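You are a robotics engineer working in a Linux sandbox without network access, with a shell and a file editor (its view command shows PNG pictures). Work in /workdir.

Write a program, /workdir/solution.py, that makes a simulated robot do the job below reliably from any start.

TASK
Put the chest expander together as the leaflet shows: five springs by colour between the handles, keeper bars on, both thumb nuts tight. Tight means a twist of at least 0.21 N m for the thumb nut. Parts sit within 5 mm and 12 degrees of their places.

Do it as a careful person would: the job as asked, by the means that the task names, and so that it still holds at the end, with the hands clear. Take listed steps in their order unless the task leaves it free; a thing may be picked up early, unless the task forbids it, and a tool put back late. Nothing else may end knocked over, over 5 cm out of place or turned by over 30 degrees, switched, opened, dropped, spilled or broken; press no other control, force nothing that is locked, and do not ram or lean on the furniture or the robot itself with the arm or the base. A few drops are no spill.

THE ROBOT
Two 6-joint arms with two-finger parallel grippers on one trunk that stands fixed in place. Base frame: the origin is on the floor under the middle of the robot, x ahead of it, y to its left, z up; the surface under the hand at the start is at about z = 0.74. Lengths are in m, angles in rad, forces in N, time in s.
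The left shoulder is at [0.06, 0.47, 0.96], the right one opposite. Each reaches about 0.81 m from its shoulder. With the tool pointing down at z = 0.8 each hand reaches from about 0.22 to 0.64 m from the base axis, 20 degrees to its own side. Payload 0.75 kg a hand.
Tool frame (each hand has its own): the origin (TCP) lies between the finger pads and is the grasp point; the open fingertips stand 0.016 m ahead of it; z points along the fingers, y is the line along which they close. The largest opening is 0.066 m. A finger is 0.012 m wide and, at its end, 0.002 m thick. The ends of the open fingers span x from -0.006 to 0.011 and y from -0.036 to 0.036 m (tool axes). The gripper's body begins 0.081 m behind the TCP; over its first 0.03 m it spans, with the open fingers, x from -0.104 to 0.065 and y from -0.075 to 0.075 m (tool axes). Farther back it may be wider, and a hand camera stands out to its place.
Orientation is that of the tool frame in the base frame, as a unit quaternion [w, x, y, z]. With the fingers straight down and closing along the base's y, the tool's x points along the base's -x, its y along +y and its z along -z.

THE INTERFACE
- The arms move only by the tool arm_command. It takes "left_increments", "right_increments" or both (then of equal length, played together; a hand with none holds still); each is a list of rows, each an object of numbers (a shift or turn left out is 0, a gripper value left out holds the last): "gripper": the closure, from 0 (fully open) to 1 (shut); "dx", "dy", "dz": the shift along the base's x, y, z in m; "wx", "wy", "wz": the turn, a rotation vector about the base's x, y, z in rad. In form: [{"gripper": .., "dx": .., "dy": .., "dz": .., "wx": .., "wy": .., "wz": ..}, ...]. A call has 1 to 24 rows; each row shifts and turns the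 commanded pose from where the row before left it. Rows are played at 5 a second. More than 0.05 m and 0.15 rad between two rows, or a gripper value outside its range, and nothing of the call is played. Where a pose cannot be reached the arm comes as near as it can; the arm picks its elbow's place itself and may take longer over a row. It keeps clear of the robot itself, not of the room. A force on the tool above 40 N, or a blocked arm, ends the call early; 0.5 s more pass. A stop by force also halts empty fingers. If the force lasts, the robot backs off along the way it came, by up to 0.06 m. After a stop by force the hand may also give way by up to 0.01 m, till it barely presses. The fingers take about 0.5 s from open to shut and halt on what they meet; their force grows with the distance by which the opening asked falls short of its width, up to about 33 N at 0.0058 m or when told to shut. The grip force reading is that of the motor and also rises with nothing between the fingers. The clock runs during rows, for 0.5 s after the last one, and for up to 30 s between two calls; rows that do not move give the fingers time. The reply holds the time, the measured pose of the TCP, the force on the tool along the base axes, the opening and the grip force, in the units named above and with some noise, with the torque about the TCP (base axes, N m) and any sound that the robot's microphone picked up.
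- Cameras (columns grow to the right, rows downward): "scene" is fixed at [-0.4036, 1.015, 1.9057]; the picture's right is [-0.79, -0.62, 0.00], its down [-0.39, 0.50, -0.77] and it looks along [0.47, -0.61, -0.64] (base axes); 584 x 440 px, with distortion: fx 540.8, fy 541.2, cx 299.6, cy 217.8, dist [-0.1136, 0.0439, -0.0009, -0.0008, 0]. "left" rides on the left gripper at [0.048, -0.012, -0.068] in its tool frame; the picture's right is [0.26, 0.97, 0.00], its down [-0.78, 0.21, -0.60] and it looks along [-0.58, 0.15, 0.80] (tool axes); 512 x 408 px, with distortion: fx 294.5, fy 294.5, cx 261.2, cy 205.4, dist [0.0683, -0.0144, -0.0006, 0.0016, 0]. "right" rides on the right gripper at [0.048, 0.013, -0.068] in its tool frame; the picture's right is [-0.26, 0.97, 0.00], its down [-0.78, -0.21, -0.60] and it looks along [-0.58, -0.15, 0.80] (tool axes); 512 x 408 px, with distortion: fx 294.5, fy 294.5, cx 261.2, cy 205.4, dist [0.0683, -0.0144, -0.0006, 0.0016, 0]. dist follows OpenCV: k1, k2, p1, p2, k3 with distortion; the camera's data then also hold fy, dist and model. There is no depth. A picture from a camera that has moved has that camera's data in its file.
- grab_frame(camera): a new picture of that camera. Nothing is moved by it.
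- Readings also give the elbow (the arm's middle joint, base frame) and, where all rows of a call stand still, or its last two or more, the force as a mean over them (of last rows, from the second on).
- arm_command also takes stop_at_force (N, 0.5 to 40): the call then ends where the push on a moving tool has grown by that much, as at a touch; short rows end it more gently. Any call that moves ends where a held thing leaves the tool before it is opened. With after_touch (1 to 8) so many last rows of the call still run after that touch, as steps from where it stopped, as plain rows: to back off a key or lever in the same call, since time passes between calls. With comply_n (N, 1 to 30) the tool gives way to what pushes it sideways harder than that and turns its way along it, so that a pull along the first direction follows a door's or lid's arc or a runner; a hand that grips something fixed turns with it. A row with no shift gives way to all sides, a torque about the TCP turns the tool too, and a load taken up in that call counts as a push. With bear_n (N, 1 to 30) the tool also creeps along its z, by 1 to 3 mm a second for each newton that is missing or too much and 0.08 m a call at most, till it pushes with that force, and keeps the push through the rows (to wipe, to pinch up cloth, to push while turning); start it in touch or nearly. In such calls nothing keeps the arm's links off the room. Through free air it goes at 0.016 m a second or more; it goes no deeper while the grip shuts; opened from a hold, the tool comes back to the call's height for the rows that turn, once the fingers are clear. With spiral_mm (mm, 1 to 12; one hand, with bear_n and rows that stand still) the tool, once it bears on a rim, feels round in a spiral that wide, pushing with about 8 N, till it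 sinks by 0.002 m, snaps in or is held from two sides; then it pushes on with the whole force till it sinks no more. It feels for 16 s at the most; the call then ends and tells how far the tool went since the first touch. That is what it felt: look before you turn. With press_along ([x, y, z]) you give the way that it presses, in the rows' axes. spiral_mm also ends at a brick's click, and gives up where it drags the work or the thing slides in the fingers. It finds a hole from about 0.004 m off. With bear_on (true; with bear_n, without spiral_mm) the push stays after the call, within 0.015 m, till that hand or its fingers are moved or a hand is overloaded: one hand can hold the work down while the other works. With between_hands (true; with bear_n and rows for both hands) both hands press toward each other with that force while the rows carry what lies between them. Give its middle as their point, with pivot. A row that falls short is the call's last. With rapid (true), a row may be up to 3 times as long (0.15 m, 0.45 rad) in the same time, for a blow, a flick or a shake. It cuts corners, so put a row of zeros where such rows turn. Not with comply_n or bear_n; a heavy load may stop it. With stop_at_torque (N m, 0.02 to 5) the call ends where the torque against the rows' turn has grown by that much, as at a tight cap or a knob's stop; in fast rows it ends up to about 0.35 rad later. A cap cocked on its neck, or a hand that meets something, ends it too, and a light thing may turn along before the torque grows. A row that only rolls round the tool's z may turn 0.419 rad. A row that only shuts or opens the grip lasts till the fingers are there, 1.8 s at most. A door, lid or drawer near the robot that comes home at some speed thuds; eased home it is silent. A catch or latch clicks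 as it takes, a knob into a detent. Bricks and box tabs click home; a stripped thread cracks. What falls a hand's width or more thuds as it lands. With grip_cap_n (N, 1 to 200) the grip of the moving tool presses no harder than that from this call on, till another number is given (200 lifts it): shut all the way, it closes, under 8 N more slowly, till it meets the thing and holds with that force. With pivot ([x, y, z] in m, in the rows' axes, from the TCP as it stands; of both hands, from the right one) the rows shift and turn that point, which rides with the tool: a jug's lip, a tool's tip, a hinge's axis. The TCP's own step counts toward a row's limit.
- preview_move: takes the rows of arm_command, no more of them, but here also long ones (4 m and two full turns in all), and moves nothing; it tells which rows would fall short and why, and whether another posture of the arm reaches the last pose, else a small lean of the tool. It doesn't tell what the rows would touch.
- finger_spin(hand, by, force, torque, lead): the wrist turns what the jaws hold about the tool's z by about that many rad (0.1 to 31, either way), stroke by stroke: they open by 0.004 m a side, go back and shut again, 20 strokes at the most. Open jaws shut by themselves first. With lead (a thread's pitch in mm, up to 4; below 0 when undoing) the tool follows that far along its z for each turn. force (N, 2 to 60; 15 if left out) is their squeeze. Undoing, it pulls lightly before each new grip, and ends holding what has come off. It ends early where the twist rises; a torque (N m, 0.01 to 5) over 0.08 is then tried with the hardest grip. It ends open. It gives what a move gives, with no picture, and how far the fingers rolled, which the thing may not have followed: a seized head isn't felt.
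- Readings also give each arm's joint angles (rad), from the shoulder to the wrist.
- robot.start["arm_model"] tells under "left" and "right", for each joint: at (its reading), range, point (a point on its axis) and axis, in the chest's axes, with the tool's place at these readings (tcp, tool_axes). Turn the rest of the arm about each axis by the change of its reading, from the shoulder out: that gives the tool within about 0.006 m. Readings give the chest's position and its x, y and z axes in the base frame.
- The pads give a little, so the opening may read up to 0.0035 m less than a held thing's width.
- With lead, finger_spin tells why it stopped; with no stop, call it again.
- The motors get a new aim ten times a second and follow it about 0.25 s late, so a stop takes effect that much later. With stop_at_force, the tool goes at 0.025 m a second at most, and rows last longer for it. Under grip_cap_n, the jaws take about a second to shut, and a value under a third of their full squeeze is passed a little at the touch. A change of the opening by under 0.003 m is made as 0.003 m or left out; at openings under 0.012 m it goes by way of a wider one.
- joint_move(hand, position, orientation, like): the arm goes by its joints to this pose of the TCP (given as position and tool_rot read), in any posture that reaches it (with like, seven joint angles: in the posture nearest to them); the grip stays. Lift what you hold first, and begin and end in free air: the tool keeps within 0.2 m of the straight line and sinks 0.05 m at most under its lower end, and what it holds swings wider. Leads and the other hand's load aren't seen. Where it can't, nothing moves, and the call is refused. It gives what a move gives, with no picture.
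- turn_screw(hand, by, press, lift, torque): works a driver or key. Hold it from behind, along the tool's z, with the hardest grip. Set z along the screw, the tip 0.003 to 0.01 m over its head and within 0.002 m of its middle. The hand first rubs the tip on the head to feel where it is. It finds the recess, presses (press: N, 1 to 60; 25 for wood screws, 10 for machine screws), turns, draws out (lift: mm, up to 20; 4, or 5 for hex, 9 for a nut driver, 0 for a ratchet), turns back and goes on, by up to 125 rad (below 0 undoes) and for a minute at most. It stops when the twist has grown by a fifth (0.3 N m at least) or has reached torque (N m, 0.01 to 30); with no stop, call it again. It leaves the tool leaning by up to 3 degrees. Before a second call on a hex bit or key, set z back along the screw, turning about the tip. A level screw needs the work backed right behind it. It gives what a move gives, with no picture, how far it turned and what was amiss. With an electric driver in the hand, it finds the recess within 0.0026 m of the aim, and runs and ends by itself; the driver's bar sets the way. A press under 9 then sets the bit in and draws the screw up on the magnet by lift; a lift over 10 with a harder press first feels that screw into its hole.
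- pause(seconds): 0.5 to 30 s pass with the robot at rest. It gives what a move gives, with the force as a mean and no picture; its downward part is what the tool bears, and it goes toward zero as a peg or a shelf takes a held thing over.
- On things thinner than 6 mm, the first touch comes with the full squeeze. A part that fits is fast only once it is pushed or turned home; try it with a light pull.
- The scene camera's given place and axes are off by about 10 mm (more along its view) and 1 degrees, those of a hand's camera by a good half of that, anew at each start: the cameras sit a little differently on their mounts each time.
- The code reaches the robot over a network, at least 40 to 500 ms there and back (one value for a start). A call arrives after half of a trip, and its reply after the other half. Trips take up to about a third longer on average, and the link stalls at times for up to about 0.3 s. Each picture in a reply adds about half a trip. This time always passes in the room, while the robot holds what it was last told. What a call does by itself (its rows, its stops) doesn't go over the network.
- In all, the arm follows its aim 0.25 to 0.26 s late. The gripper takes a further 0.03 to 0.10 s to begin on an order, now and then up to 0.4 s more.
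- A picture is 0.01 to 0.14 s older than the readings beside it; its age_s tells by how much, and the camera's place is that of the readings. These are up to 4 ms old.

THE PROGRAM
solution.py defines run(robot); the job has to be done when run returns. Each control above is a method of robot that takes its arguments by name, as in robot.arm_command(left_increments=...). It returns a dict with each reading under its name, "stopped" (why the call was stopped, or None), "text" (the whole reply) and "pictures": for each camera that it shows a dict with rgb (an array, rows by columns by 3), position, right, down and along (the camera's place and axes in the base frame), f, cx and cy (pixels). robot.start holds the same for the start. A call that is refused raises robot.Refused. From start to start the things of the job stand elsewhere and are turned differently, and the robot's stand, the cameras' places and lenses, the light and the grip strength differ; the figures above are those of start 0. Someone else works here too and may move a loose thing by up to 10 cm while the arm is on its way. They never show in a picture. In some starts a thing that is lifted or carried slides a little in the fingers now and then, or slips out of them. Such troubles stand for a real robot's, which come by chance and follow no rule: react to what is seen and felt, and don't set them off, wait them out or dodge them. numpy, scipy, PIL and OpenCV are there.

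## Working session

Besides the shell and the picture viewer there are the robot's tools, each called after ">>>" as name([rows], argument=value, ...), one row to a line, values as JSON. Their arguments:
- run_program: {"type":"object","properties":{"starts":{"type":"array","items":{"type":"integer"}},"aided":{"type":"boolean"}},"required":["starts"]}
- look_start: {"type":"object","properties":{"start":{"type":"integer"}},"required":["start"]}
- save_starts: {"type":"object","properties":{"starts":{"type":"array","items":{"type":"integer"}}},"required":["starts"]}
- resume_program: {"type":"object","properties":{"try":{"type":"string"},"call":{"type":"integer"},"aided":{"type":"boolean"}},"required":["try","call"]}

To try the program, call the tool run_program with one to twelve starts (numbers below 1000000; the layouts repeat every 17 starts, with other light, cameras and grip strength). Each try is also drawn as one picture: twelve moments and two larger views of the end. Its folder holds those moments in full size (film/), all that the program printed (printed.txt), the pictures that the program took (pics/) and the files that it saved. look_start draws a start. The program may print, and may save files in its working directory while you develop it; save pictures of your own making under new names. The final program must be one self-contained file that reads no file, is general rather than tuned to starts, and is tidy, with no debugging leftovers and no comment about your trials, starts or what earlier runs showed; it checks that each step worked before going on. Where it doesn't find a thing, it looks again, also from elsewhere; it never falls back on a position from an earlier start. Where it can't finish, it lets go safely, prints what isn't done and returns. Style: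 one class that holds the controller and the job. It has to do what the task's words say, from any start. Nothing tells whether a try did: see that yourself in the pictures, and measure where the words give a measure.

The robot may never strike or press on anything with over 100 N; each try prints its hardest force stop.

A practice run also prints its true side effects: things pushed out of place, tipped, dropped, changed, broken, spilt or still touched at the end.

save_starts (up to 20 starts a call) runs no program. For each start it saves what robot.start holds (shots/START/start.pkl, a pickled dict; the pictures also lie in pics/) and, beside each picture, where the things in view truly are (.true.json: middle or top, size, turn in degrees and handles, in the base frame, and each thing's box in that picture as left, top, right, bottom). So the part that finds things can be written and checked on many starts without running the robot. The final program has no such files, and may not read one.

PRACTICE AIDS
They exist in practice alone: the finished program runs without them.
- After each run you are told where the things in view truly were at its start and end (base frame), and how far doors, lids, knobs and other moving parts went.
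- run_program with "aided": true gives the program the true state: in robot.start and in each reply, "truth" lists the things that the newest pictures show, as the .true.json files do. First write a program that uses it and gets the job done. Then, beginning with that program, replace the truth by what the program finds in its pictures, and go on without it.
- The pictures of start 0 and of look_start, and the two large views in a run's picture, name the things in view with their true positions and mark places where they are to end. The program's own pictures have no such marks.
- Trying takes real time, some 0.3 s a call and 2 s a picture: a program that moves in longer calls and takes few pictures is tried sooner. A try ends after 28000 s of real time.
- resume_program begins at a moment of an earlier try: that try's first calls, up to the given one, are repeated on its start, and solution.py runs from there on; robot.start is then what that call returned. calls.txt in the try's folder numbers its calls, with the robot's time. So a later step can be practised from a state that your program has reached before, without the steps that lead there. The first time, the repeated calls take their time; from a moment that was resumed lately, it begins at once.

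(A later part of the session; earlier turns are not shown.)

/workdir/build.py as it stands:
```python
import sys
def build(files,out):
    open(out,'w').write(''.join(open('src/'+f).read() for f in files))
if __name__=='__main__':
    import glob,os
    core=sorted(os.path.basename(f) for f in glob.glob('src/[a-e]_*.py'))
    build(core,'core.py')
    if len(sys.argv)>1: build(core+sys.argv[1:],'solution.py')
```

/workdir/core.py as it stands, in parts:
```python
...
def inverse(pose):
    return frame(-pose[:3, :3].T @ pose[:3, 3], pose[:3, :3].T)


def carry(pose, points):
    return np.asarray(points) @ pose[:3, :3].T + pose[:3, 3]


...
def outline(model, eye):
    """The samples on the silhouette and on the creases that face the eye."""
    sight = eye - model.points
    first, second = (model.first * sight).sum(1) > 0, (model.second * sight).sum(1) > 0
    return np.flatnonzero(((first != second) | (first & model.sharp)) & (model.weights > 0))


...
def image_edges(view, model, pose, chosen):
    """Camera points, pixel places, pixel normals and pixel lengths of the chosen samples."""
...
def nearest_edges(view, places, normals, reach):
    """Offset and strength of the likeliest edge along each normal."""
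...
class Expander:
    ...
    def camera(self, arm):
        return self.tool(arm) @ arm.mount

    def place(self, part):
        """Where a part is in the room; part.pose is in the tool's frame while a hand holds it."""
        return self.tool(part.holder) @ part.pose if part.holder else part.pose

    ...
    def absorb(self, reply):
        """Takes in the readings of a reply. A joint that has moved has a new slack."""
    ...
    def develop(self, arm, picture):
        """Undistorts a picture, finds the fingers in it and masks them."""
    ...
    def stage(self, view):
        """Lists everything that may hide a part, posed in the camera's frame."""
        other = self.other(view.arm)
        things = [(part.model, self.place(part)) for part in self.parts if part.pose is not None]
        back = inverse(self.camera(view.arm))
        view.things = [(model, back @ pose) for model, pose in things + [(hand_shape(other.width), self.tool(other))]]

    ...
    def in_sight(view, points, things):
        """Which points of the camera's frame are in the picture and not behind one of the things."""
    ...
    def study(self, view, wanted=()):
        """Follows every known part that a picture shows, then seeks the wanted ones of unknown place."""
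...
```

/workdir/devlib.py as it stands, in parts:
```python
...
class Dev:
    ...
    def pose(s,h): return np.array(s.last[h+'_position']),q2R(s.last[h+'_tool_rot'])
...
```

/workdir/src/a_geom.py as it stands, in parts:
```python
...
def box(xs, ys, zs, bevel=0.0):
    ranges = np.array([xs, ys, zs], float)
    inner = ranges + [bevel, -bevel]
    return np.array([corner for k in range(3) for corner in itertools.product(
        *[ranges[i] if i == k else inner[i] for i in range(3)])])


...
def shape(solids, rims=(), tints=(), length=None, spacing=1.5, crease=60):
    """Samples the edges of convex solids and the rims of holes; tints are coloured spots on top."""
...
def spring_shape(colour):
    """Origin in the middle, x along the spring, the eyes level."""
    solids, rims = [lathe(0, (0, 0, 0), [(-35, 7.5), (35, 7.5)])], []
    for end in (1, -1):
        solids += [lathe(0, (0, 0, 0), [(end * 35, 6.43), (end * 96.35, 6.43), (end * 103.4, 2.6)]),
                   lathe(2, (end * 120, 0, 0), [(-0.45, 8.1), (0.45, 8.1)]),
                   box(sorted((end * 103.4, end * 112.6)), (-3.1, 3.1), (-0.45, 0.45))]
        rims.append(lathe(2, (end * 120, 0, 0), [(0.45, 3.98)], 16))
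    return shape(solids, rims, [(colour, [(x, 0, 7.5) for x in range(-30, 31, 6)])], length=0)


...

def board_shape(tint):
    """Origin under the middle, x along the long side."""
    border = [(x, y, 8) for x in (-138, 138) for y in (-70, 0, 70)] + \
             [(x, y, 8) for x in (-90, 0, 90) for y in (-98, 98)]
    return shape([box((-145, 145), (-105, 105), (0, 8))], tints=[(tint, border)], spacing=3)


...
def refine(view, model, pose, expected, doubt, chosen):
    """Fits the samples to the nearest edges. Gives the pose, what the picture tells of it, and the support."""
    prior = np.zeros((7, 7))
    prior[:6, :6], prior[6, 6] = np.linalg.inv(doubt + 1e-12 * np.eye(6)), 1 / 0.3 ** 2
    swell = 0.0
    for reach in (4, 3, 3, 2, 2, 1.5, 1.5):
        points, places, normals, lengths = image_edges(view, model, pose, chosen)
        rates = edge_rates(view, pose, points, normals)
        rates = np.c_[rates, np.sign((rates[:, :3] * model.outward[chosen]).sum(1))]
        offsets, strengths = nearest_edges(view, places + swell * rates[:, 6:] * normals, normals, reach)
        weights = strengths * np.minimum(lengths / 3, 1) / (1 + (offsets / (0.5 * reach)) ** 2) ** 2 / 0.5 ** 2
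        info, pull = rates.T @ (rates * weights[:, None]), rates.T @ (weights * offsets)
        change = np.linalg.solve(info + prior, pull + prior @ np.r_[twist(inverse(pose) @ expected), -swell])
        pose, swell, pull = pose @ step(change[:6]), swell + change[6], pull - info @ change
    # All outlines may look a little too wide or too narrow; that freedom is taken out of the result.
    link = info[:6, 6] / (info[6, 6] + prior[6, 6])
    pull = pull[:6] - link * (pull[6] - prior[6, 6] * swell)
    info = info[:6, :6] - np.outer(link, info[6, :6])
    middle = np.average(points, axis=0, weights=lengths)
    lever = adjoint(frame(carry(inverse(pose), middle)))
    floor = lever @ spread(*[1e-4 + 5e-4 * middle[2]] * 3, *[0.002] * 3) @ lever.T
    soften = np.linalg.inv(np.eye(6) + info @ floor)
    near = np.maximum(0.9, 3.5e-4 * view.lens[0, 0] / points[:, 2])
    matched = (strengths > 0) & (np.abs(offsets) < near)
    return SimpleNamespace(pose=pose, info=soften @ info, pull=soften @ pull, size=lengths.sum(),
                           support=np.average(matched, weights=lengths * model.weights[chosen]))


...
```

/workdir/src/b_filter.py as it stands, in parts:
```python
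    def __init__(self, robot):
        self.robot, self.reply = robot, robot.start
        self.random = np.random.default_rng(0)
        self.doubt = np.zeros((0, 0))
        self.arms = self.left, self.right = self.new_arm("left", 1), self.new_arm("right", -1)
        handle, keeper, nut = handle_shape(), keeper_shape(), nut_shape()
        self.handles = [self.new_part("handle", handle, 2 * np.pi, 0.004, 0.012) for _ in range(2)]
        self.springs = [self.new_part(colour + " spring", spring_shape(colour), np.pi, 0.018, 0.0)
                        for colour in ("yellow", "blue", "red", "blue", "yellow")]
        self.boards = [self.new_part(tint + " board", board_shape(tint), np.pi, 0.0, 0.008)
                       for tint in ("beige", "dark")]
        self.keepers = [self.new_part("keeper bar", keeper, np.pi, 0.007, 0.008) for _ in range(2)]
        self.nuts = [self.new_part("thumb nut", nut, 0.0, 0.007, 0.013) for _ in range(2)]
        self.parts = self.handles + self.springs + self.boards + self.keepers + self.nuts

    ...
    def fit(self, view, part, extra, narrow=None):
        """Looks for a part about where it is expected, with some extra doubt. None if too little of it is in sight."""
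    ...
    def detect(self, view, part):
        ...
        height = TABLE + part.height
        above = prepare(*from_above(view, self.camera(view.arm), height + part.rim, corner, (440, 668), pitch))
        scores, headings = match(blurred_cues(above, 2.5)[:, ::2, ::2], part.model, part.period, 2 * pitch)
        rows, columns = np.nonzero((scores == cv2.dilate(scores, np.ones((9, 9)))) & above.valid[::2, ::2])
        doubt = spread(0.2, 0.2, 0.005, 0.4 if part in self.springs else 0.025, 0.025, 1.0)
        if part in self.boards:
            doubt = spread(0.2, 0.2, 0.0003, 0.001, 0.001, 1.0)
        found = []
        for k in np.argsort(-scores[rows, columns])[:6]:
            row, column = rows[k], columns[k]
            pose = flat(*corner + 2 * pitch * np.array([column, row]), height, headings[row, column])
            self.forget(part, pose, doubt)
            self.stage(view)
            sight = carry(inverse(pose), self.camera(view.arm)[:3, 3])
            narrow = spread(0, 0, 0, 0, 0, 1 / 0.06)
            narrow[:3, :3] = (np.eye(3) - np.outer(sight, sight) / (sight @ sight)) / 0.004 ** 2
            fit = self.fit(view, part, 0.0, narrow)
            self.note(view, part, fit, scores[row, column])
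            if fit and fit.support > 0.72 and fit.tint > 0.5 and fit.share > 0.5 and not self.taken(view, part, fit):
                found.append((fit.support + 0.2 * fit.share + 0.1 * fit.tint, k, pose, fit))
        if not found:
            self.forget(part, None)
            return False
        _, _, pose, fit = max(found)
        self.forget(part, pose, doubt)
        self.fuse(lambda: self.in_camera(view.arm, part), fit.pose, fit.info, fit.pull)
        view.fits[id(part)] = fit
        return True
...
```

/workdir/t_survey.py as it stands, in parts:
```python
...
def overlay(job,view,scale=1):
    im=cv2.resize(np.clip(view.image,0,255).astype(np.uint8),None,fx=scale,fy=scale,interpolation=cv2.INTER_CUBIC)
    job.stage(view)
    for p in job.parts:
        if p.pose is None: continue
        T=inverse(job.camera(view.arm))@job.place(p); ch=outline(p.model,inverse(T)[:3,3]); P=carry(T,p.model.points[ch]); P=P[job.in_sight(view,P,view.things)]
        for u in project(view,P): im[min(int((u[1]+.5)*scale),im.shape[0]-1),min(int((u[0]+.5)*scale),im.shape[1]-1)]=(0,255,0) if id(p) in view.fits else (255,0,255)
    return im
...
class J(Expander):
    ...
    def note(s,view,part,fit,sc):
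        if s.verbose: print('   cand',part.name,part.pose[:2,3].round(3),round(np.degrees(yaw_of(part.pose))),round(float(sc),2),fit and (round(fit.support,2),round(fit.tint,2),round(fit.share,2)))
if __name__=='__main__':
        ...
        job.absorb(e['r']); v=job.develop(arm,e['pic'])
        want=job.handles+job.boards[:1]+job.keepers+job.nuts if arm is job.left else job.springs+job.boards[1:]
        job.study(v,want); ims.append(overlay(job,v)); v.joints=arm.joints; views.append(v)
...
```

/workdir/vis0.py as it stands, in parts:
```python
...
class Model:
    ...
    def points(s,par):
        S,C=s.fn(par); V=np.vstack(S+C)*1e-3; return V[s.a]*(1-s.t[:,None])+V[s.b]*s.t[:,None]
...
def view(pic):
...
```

View /workdir/tmp/a.png

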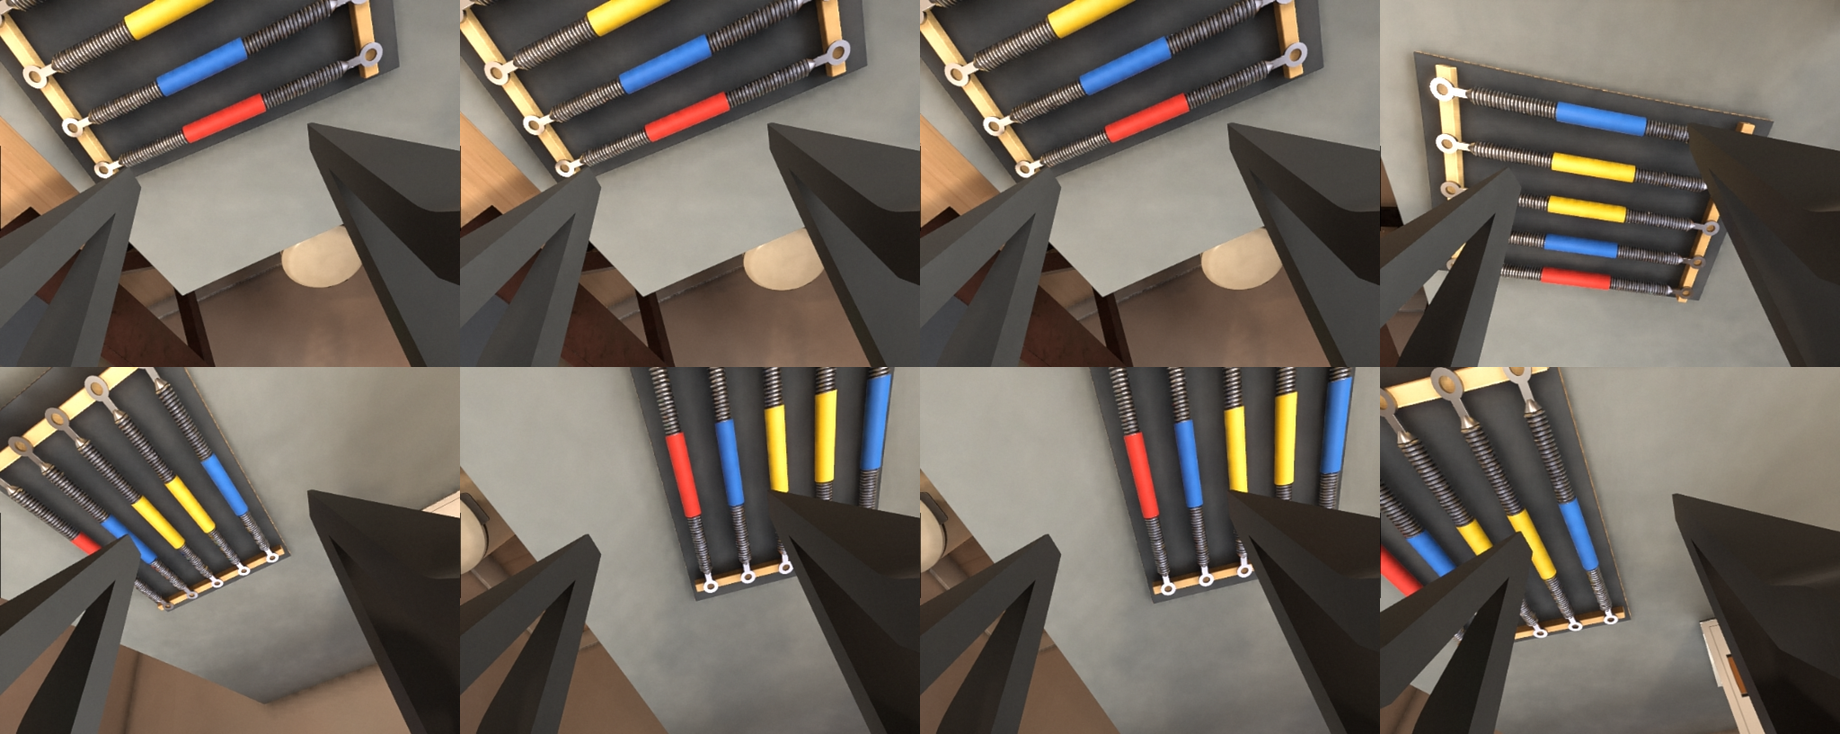

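```bash
cd /workdir; python3 - <<'EOF'
import re
s=open('src/a_geom.py').read()
s=s.replace('''    return shape(solids, rims, [(colour, [(x, 0, 7.5) for x in range(-30, 31, 6)])], length=0)
''','''    model = shape(solids, rims, [(colour, [(x, 0, 7.5) for x in range(-30, 31, 6)])], length=0)
    model.weights[np.abs(np.abs(model.points[:, 0]) - 0.0695) < 0.0343] = 0.2       # the ribbed coils
    return model
''')
s=s.replace('''def board_shape(tint):
    """Origin under the middle, x along the long side."""
''','''def board_shape(tint, rails):
    """Origin under the middle, x along the long side."""
''').replace('''    return shape([box((-145, 145), (-105, 105), (0, 8))], tints=[(tint, border)], spacing=3)''',
'''    solids = [box((-145, 145), (-105, 105), (0, 8))] + [box((x - 6, x + 6), (-100, 100), (8, 18)) for x in rails]
    return shape(solids, tints=[(tint, border)], spacing=3)''')
s=s.replace('''        weights = strengths * np.minimum(lengths / 3, 1) / (1 + (offsets / (0.5 * reach)) ** 2) ** 2 / 0.5 ** 2
''','''        weights = strengths * np.minimum(lengths / 3, 1) * np.minimum(model.weights[chosen], 1)
        weights /= (1 + (offsets / (0.5 * reach)) ** 2) ** 2 * 0.5 ** 2
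''')
open('src/a_geom.py','w').write(s)
s=open('src/b_filter.py').read()
s=s.replace('''board_shape(tint), np.pi, 0.0, 0.008)
                       for tint in ("beige", "dark")]''','''board_shape(tint, rails), np.pi, 0.0, 0.008)
                       for tint, rails in (("beige", ()), ("dark", (-120, 120)))]''')
s=s.replace("found.append((fit.support + 0.2 * fit.share + 0.1 * fit.tint, k, pose, fit))","found.append((fit.support + scores[row, column], k, pose, fit))")
s=s.replace('''        for k in np.argsort(-scores[rows, columns])[:6]:
            row, column = rows[k], columns[k]
''','''        for k in np.argsort(-scores[rows, columns])[:6]:
            row, column = rows[k], columns[k]
            if scores[row, column] < 0.7:
                break
''')
open('src/b_filter.py','w').write(s)
s=open('t_survey.py').read()
s=s.replace("fit and (round(fit.support,2),round(fit.tint,2),round(fit.share,2))","fit and '%.2f %.2f %.2f'%(fit.support,fit.tint,fit.share)")
open('t_survey.py','w').write(s)
EOF
python3 build.py; export OMP_NUM_THREADS=1 OPENBLAS_NUM_THREADS=1; (python3 t_survey.py 007_start3 007_start5 007_start6 > tmp/1.txt 2>&1 &  python3 t_survey.py 007_start8 007_start10 007_start11 > tmp/2.txt 2>&1; wait); cat tmp/1.txt tmp/2.txt
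```

```text
l ha0.89/n be0.79/n ke0.96/n ke0.95/n th0.93/n th0.94/n
l ha0.82/0 be1.00/0 ke0.99/0 th0.93/0
l ha0.78/0 be1.00/0 ke0.95/0 ke0.97/0 th0.93/2
l ha0.79/0 ha0.89/n be0.91/0 ke0.90/0 ke0.86/0 th0.89/0
r ye0.75/n bl0.74/n
r ye0.81/0 bl0.80/0 re0.76/n bl0.75/n ye0.81/n da0.73/n
r ye0.75/0 bl0.76/0 re0.78/0 bl0.68/0 ye0.80/0 da0.82/0
r ha0.94/0 ye0.67/0 re0.73/0 bl0.69/0 ye0.65/0
007_start3 10 s ha[6 0 0]-1 ha[ 3 -3  1]-0 ye[-2 -3 -1]-1 bl[-1 -3  0]-1 re[-4 -4 -2]-0 bl[-3 -3  0]-1 ye[-3 -3  0]-1 be[ 6 -1  0]-0 da[-3 -2  0]-1 ke[ 6 -1  0]-0 ke[ 6 -3 -1]-0 th[6 1 0]0 th[ 9  4 -5]-0
l ha0.92/n be0.83/n ke0.96/n ke0.96/n th0.95/n th0.90/n
l ha0.93/0 be1.00/0 ke0.89/0 ke0.90/0 th0.98/0 th0.97/0
l ha0.88/0 be1.00/0 ke0.96/0 ke0.94/0 th0.96/0
l ha0.89/0 ha0.85/n be0.98/0 ke0.93/0 ke0.94/0 th0.87/0
r ye0.73/n bl0.72/n ye0.72/n
r ye0.74/0 bl0.67/2 ye0.78/0
r ye0.81/0 bl0.75/2 ye0.77/0 da0.77/n
r ha0.81/0 bl0.72/0
007_start5 9 s ha[4 2 0]-1 ha[3 1 1]0 ye[ 4  0 -2]0 bl[ 4  1 -3]-0 re MISSING bl MISSING ye[ 5  0 -2]0 be[3 2 0]-1 da[3 1 0]0 ke[3 2 1]-1 ke[3 2 1]-1 th[3 3 0]0 th[ 3  2 -1]-0
l ha0.89/n ha0.88/n be0.98/n ke0.91/n ke0.89/n th0.89/n th0.87/n
l ha0.89/0 be0.95/0 ke0.96/0 ke0.96/0 th0.96/0 th0.94/0
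l ha0.89/0 ha0.93/0 be0.89/0 ke0.94/0 ke0.96/0 th0.99/0 th0.94/0
l ha0.80/0 ha0.85/0 be0.77/0 ke0.87/0 ke0.74/0
r 
r 
r ye0.76/n re0.73/n ye0.74/n da0.74/n
r re0.70/0
007_start6 10 s ha[-11 -11   0]-1 ha[-16 -12   0]-1 ye[-5 12 -2]1 bl MISSING re[-2 11 -3]2 bl MISSING ye[-7 12 -1]1 be[-11 -12   0]-1 da[-6 12  0]1 ke[-11 -14   0]-1 ke[-11 -15   0]-1 th[-10 -10   0]-0 th[ -9 -12  -1]0
l ha0.92/n ha0.87/n be0.95/n ke0.96/n ke0.92/n th0.88/n
l ha0.91/0 be0.81/0 ke0.97/0 ke0.97/0 th0.92/0 th0.92/n
l ha0.90/0 ha0.87/0 be0.96/0 ke0.95/0 ke0.92/0 th0.96/0
l ha0.91/0 be0.96/0 ke0.87/0 ke0.81/0
r 
r 
r ye0.75/n bl0.73/n ye0.75/n
r 
007_start8 9 s ha[ 0 -3  0]-1 ha[-2 -4  0]0 ye[ -2 -10  -2]-2 bl[ 1 -9  0]-3 re MISSING bl MISSING ye[-1 -9 -1]-3 be[-1 -4  0]-0 da MISSING ke[ 0 -5  0]-0 ke[ 0 -5  0]-0 th[ 0 -4 -1]-0 th[ 0 -3  0]-0
l ha0.92/n ha0.92/n be0.98/n ke0.96/n ke0.93/n th0.93/n
l ha0.90/0 ha0.90/0 be0.92/0 ke0.97/0 ke0.97/0 th0.97/0 th0.95/n
l ha0.83/0 ha0.92/0 be0.99/0 ke0.91/0 ke0.98/0 th0.96/0 th0.92/0
l ha0.88/0 ha0.89/0 be0.96/0 ke0.83/0 th0.81/0
r 
r 
r ye0.78/n bl0.74/n re0.76/n bl0.74/n ye0.77/n da0.77/n
r ha0.98/0 ye0.65/0 bl0.67/0 da0.79/0
007_start10 9 s ha[-10   0  -1]1 ha[-9  0  0]0 ye[-3  1  0]0 bl[-2  1 -2]1 re[-2  1 -3]1 bl[-4  2 -2]0 ye[-3  2 -1]0 be[-11   1   0]1 da[-4  2  0]1 ke[-10   1   0]1 ke[-10   1   1]1 th[-11   1  -1]0 th[-11   1  -1]0
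l ha0.83/n be0.97/n ke0.89/n ke0.85/n th0.91/n th0.89/n
l ha0.85/0 be0.93/0 ke0.97/0 ke0.96/0 th0.93/0 th0.92/0
l ha0.87/0 ha0.93/n be0.80/0 ke0.94/0 ke0.95/0 th0.99/0 th0.95/0
l ha0.81/0 ha0.82/0 be0.77/1 ke0.82/0 ke0.69/2
r 
r 
r 
r 
007_start11 11 s ha[ 2  1 -1]-0 ha[ 1  1 -1]-0 ye MISSING bl MISSING re MISSING bl MISSING ye MISSING be[1 3 0]-0 da MISSING ke[1 0 0]0 ke[ 0 -2 -2]0 th[2 1 0]0 th[2 1 0]-0
```

```bash
cd /workdir; export OMP_NUM_THREADS=1 OPENBLAS_NUM_THREADS=1; cat > dbg.py <<'EOF'
from core import *
def show_fit(job,view,part,fit,scale=4,margin=12):
    m=part.model; T=fit.pose; ch=outline(m,inverse(T)[:3,3]); job.stage(view)
    E=inverse(job.camera(view.arm))@job.place(part)
    things=[(a,p) for a,p in view.things if a is not m or np.abs(p-E).max()>1e-6]+[(m,T)]
    ch=ch[job.in_sight(view,carry(T,m.points[ch]),things)]
    P,uv,n,L=image_edges(view,m,T,ch); off,st=nearest_edges(view,uv,n,1.5)
    lo=np.maximum(uv.min(0)-margin,0).astype(int); hi=(uv.max(0)+margin).astype(int)
    im=cv2.resize(view.image.clip(0,255).astype(np.uint8)[lo[1]:hi[1],lo[0]:hi[0]],None,fx=scale,fy=scale,interpolation=cv2.INTER_CUBIC)
    for u,o,s in zip(uv,off,st):
        cv2.circle(im,tuple(((u-lo+.5)*scale).astype(int)),1,(255,0,255) if s==0 else (0,255,0) if abs(o)<0.9 else (255,0,0),-1)
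    return im
def tile(ims,cols,out):
    h=max(i.shape[0] for i in ims); w=max(i.shape[1] for i in ims)
    ims=[np.pad(i,((0,h-i.shape[0]),(0,w-i.shape[1]),(0,0))) for i in ims]; ims+=[ims[0]*0]*(-len(ims)%cols)
    cv2.imwrite(out,np.vstack([np.hstack(ims[i:i+cols]) for i in range(0,len(ims),cols)])[...,::-1])
EOF
cat > t2.py <<'EOF'
from t_survey import *
from dbg import *
ims=[]
class K(J):
    def note(s,view,part,fit,sc):
        print(part.name,sc,fit and fit.support)
        if fit and len(ims)<s.lim: ims.append(show_fit(s,view,part,fit,5))
for run in ('007_start11','007_start8','007_start5','007_start10'):
    L=pickle.load(open(f'runs/{run}/log.pkl','rb')); job=K(SimpleNamespace(start=L['start'])); job.lim=len(ims)+2
    e=[e for e in L['log'] if e['kind']=='pic'][5]; job.absorb(e['r']); v=job.develop(job.right,e['pic']); job.study(v,job.springs[:1])
tile(ims,8,'tmp/a.png')
EOF
python3 t2.py
```

```text
yellow spring 0.8821346 0.5571388103644191
yellow spring 0.80383974 0.5714564758802952
yellow spring 0.9888971 0.33321654023314534
yellow spring 0.96513104 0.5961220708802754
yellow spring 1.0713631 0.7178676474317431
yellow spring 1.0554508 0.7243497715074065
yellow spring 0.96268964 0.7061057836934579
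yellow spring 0.9463457 0.701046411594274
```

View /workdir/tmp/a.png

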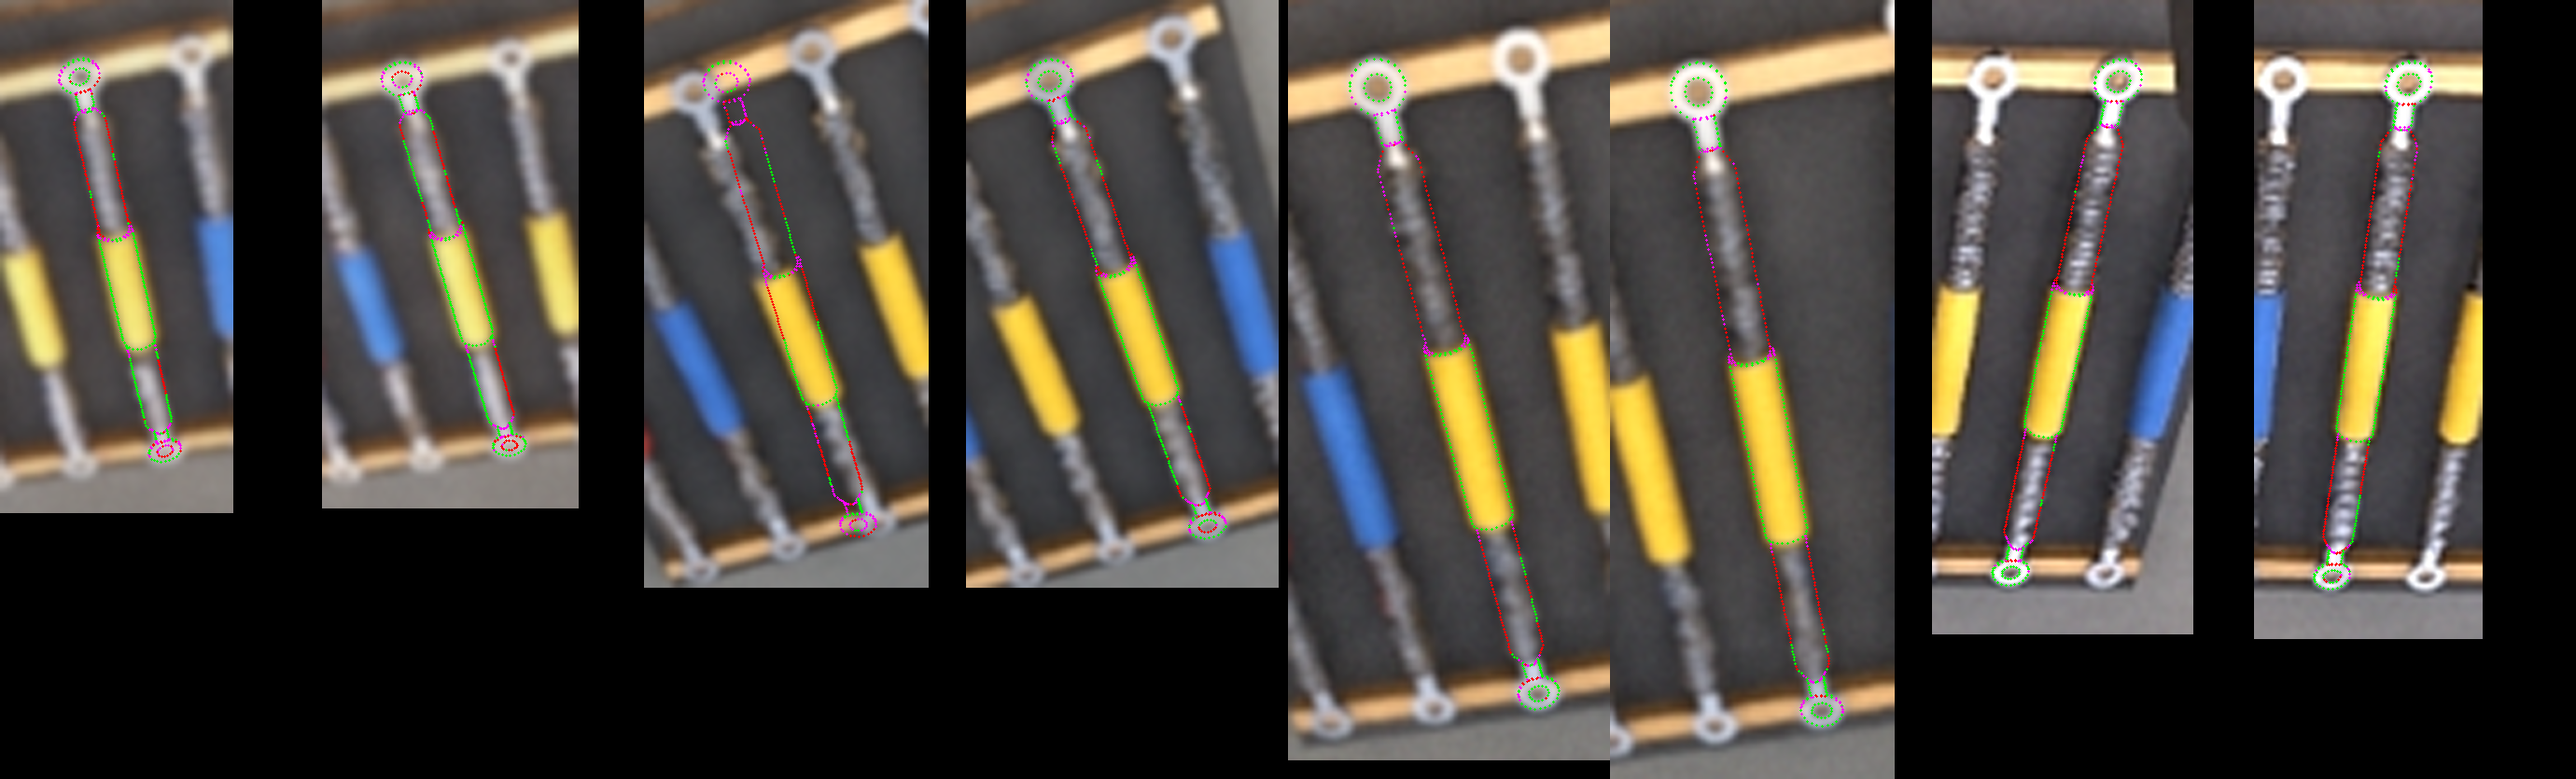

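```bash
cd /workdir; export OMP_NUM_THREADS=1 OPENBLAS_NUM_THREADS=1; python3 - <<'EOF'
s=open('src/a_geom.py').read()
s=s.replace('''    model.weights[np.abs(np.abs(model.points[:, 0]) - 0.0695) < 0.0343] = 0.2       # the ribbed coils
''','''    x, y, z = np.abs(model.points.T) * 1e3
    model.weights[(x > 35.1) & (x < 103.5)] = 0.15                          # the ribbed coils have no clear outline
    model.weights[(x > 103.5) & (model.points[:, 2] < 1e-4)] = 0            # the eyes are thin: one face will do
    model.weights[(x > 103.3) & (x < 113) & (y < 3)] = 0                    # no seams where the solids meet
    model.weights[(x > 34.9) & (x < 35.1) & (np.hypot(y, z) < 7)] = 0
''')
open('src/a_geom.py','w').write(s)
EOF
python3 build.py; python3 t2.py; (python3 t_survey.py 007_start3 007_start5 007_start6 > tmp/1.txt 2>&1 &  python3 t_survey.py 007_start8 007_start10 007_start11 > tmp/2.txt 2>&1; wait); cat tmp/1.txt tmp/2.txt | grep -v '^l'
```

```text
yellow spring 0.97024053 0.6561971605514453
yellow spring 0.8954307 0.6057977954009921
yellow spring 1.0338626 0.6823235774624808
yellow spring 1.0217863 0.6913245892637285
yellow spring 1.1536545 0.7826633648928009
yellow spring 1.1489314 0.797977523149295
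yellow spring 1.0279908 0.7914327706283363
yellow spring 1.0047312 0.7595397715631852
r ye0.80/n bl0.82/n re0.78/n ye0.79/n
r ye0.88/0 bl0.86/0 re0.84/0 bl0.81/n ye0.87/0 da0.73/n
r ye0.84/0 bl0.85/0 re0.84/0 bl0.76/0 ye0.85/0 da0.78/0
r ha0.93/0 ye0.81/0 bl0.72/0 re0.73/0 ye0.65/0
007_start3 9 s ha[5 1 0]-0 ha[ 3 -2  1]-0 ye[ 0 -2 -1]-1 bl[ 0 -2 -1]-1 re[-2 -3 -1]-0 bl[-2 -2  0]-1 ye[-1 -2  0]-1 be[6 0 0]-0 da[-1 -1  0]-1 ke[5 0 0]-0 ke[ 6 -1 -1]-0 th[6 2 0]0 th[ 9  5 -5]-0
r ye0.80/n bl0.78/n ye0.80/n
r ye0.80/0 bl0.69/2 re0.73/n bl0.73/n ye0.86/0
r ye0.86/0 bl0.83/2 re0.66/0 bl0.72/0 ye0.85/0 da0.79/n
r ha0.81/0 bl0.78/0 ye0.72/0
007_start5 9 s ha[3 3 0]-1 ha[3 2 1]0 ye[ 5  1 -1]0 bl[ 4  2 -3]-0 re[ 6  1 -2]0 bl[4 1 0]0 ye[ 5  1 -1]0 be[3 3 0]-0 da[4 2 0]0 ke[2 3 1]-0 ke[3 3 0]-0 th[2 4 0]-0 th[ 3  3 -1]0
r ye0.73/n bl0.75/n
r ye0.89/0 bl0.89/0 re0.78/n
r ye0.82/0 bl0.78/0 re0.79/0 bl0.74/n ye0.83/n da0.75/n
r ye0.72/0 bl0.69/0 re0.73/0 bl0.69/0 ye0.70/0
007_start6 9 s ha[-11 -11   0]-1 ha[-16 -12   0]-1 ye[-4  8 -1]1 bl[-5  9 -1]1 re[ 0  8 -2]1 bl[-1  8 -4]2 ye[-3  8 -2]1 be[-11 -12   0]-1 da[-4  9  0]1 ke[-11 -14   0]-1 ke[-11 -15   0]-1 th[-10 -10   0]-0 th[ -9 -12  -1]0
r 
r 
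r ye0.82/n bl0.81/n re0.75/n bl0.76/n ye0.83/n
r ye0.69/0 ye0.66/0
007_start8 10 s ha[ 0 -3  0]-1 ha[-2 -4  0]0 ye[ 5 -4 -1]0 bl[ 5 -4 -1]-0 re[ 6 -6 -2]0 bl[ 5 -5 -2]0 ye[ 5 -5 -1]0 be[-1 -4  0]-0 da MISSING ke[ 0 -5  0]-0 ke[ 0 -5  0]-0 th[ 0 -4 -1]-0 th[ 0 -3  0]-0
r ye0.79/n bl0.76/n re0.79/n ye0.79/n
r ye0.76/0 bl0.82/0 re0.79/3 ye0.76/0
r ye0.84/3 bl0.81/3 re0.82/3 bl0.82/n ye0.84/3 da0.75/n
r ye0.74/0 bl0.73/3 ye0.80/0 da0.78/3
007_start10 9 s ha[-12  -3  -1]-0 ha[-15  -4   0]-1 ye[  0 -65  -4]-13 bl[ -9 -62  -6]-13 re[-19 -59  -3]-13 bl[31 14 -2]-13 ye[  1 -66  -6]-13 be[-13  -3   0]-0 da[-29 -94   7]-13 ke[-12  -4   0]0 ke[-12  -5   1]0 th[-12  -3  -1]0 th[-12  -2  -1]-0
r 
r 
r 
r 
007_start11 10 s ha[ 2  1 -1]-0 ha[ 1  1 -1]-0 ye MISSING bl MISSING re MISSING bl MISSING ye MISSING be[1 3 0]-0 da MISSING ke[1 0 0]0 ke[ 0 -2 -2]0 th[2 1 0]0 th[2 1 0]-0
```

```bash
cd /workdir; export OMP_NUM_THREADS=1 OPENBLAS_NUM_THREADS=1; cat > t2.py <<'EOF'
from t_survey import *
from dbg import *
class K(J):
    def fit(s,view,part,*a):
        f=super().fit(view,part,*a)
        if part.name=='fingers': print('  fingers',f and (round(f.support,2),round(f.tint,2),(inverse(f.pose)[:3,3]*1e3).round(1)))
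        return f
for run in ('007_start10',):
    L=pickle.load(open(f'runs/{run}/log.pkl','rb')); job=K(SimpleNamespace(start=L['start'])); ims=[]
    E=[e for e in L['log'] if e['kind']=='pic']
    for e in [E[i] for i in (5,4,6,7)]:
        job.absorb(e['r']); v=job.develop(job.right,e['pic']); job.study(v,job.springs+job.boards[1:]); a=job.right
        print(a.offsets.round(3),(a.shift*1e3).round(1),(a.mount[:3,3]*1e3).round(1),[(p.pose[:3,3]).round(3) for p in job.springs[:1]]); ims.append(overlay(job,v))
tile(ims,4,'tmp/a.png')
EOF
python3 t2.py
```

```text
  fingers (np.float64(0.98), np.float32(1.0), array([ 51.2,  15. , -75. ]))
[ 0.001 -0.019 -0.022  0.02   0.012 -0.001] [-0.  -0.1  1.1] [ 51.3  14.9 -75. ] [array([ 0.537, -0.216,  0.758])]
[ 0.034 -0.046  0.027 -0.019  0.028  0.172] [ 2.7 -1.2 -0.8] [ 51.3  15.  -74.9] [array([ 0.529, -0.296,  0.752])]
[-0.041 -0.058  0.056 -0.02  -0.008  0.164] [ 3.6 -1.5 -5.2] [ 51.4  14.9 -74.8] [array([ 0.525, -0.329,  0.756])]
[-0.039 -0.062  0.059 -0.019 -0.006  0.168] [ 2.9 -0.9 -6.3] [ 51.4  14.9 -74.8] [array([ 0.523, -0.327,  0.755])]
```

View /workdir/tmp/o_007_start10.png

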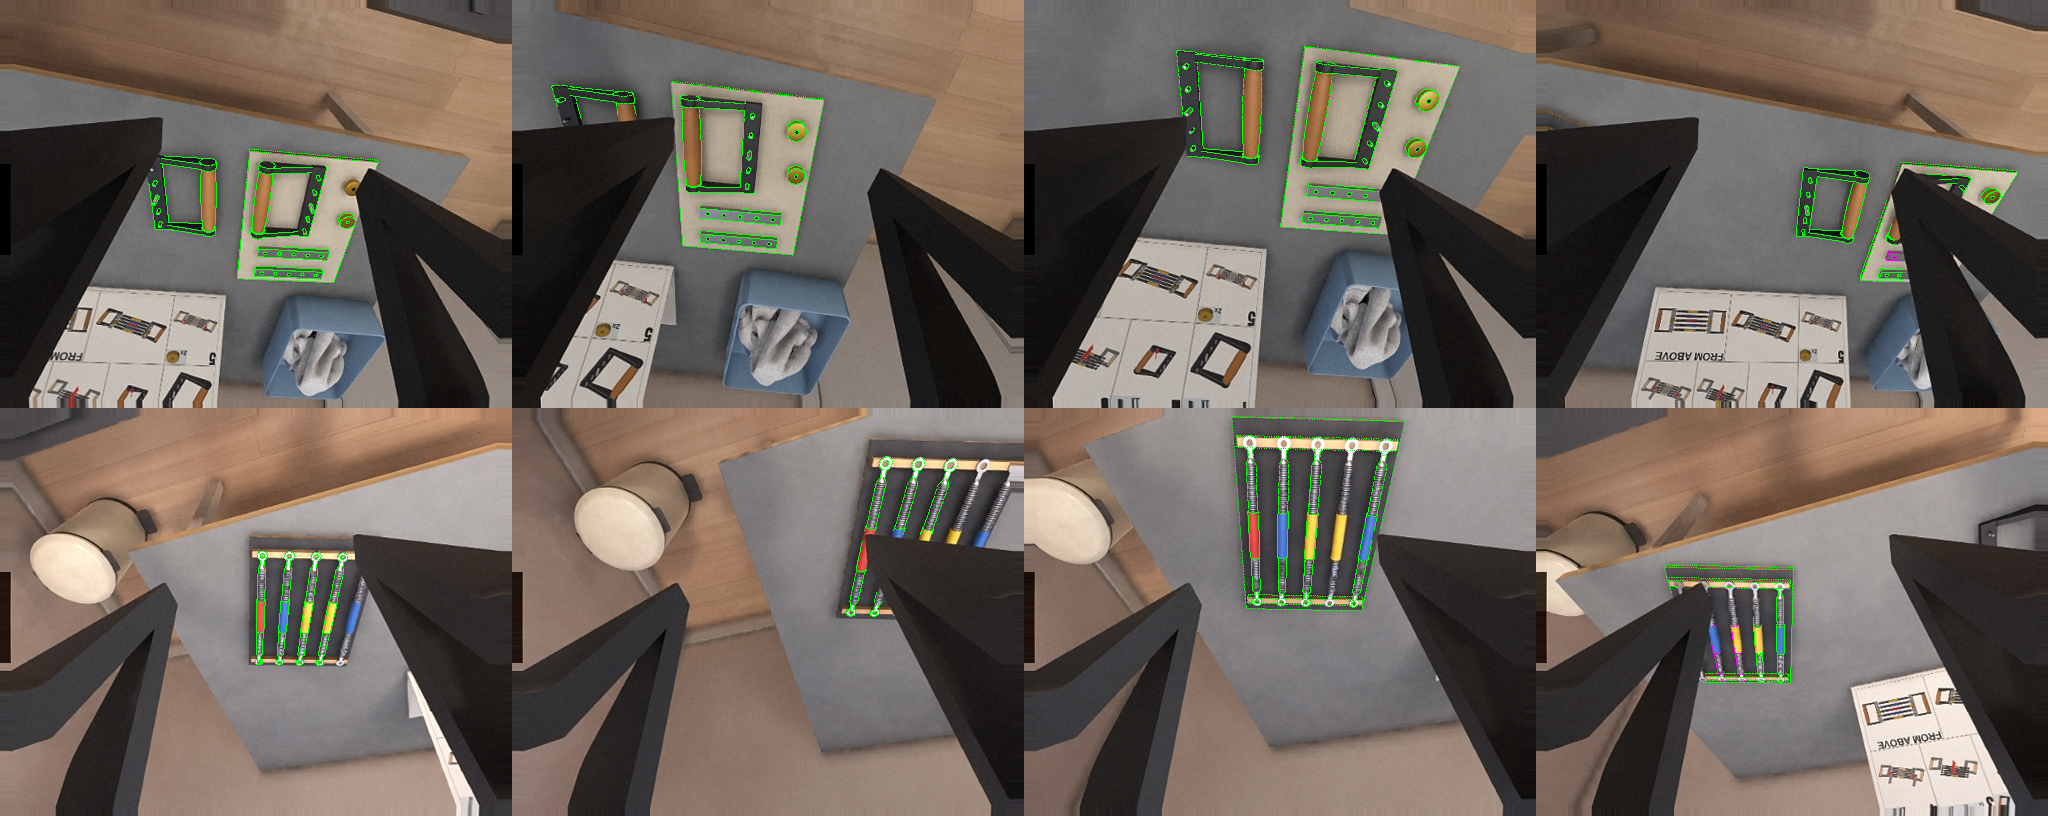

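```bash
cd /workdir; export OMP_NUM_THREADS=1 OPENBLAS_NUM_THREADS=1; python3 - <<'EOF'
s=open('src/b_filter.py').read()
s=s.replace("self.parts = self.handles + self.springs + self.boards + self.keepers + self.nuts","self.parts = self.boards + self.handles + [self.springs[k] for k in (2, 1, 3, 0, 4)] + self.keepers + self.nuts")
open('src/b_filter.py','w').write(s)
s=open('t_survey.py').read()
s=s.replace("job.handles+job.boards[:1]+job.keepers+job.nuts if arm is job.left else job.springs+job.boards[1:]","job.boards[:1]+job.handles+job.keepers+job.nuts if arm is job.left else job.boards[1:]+job.springs")
open('t_survey.py','w').write(s)
EOF
python3 build.py; cat > t2.py <<'EOF'
from t_survey import *
from dbg import *
ims=[]
class K(J):
    def note(s,view,part,fit,sc):
        print(part.name,sc,fit and fit.support)
        if fit and len(ims)<s.lim: ims.append(show_fit(s,view,part,fit,3))
for run in ('007_start11','007_start8','007_start5','007_start10'):
    L=pickle.load(open(f'runs/{run}/log.pkl','rb')); job=K(SimpleNamespace(start=L['start'])); job.lim=len(ims)+1
    e=[e for e in L['log'] if e['kind']=='pic'][6]; job.absorb(e['r']); v=job.develop(job.right,e['pic']); job.study(v,job.boards[1:])
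tile(ims,4,'tmp/a.png')
EOF
python3 t2.py
```

```text
dark board 0.9433977 0.5995810026908185
dark board 0.7711207 0.41897857284706236
dark board 0.76186293 0.30393652146802386
dark board 0.745448 0.24739071785306704
dark board 0.71580064 0.3955373883678255
dark board 1.0213513 0.696281518254502
dark board 0.8272672 0.5528913779673073
dark board 0.76737773 0.5354688641200466
dark board 0.7527064 0.3532961319939607
dark board 0.7508361 0.5141644299213436
dark board 0.72286654 0.35880921291377493
dark board 0.8235339 0.7320496965851786
dark board 0.9393886 0.7219267179146267
dark board 0.7793142 0.5151296874275538
dark board 0.7368489 0.3077825414002298
dark board 0.7096592 0.6141261077099103
dark board 0.7089118 0.30281860128077354
dark board 0.7053688 0.3693025776456654
```

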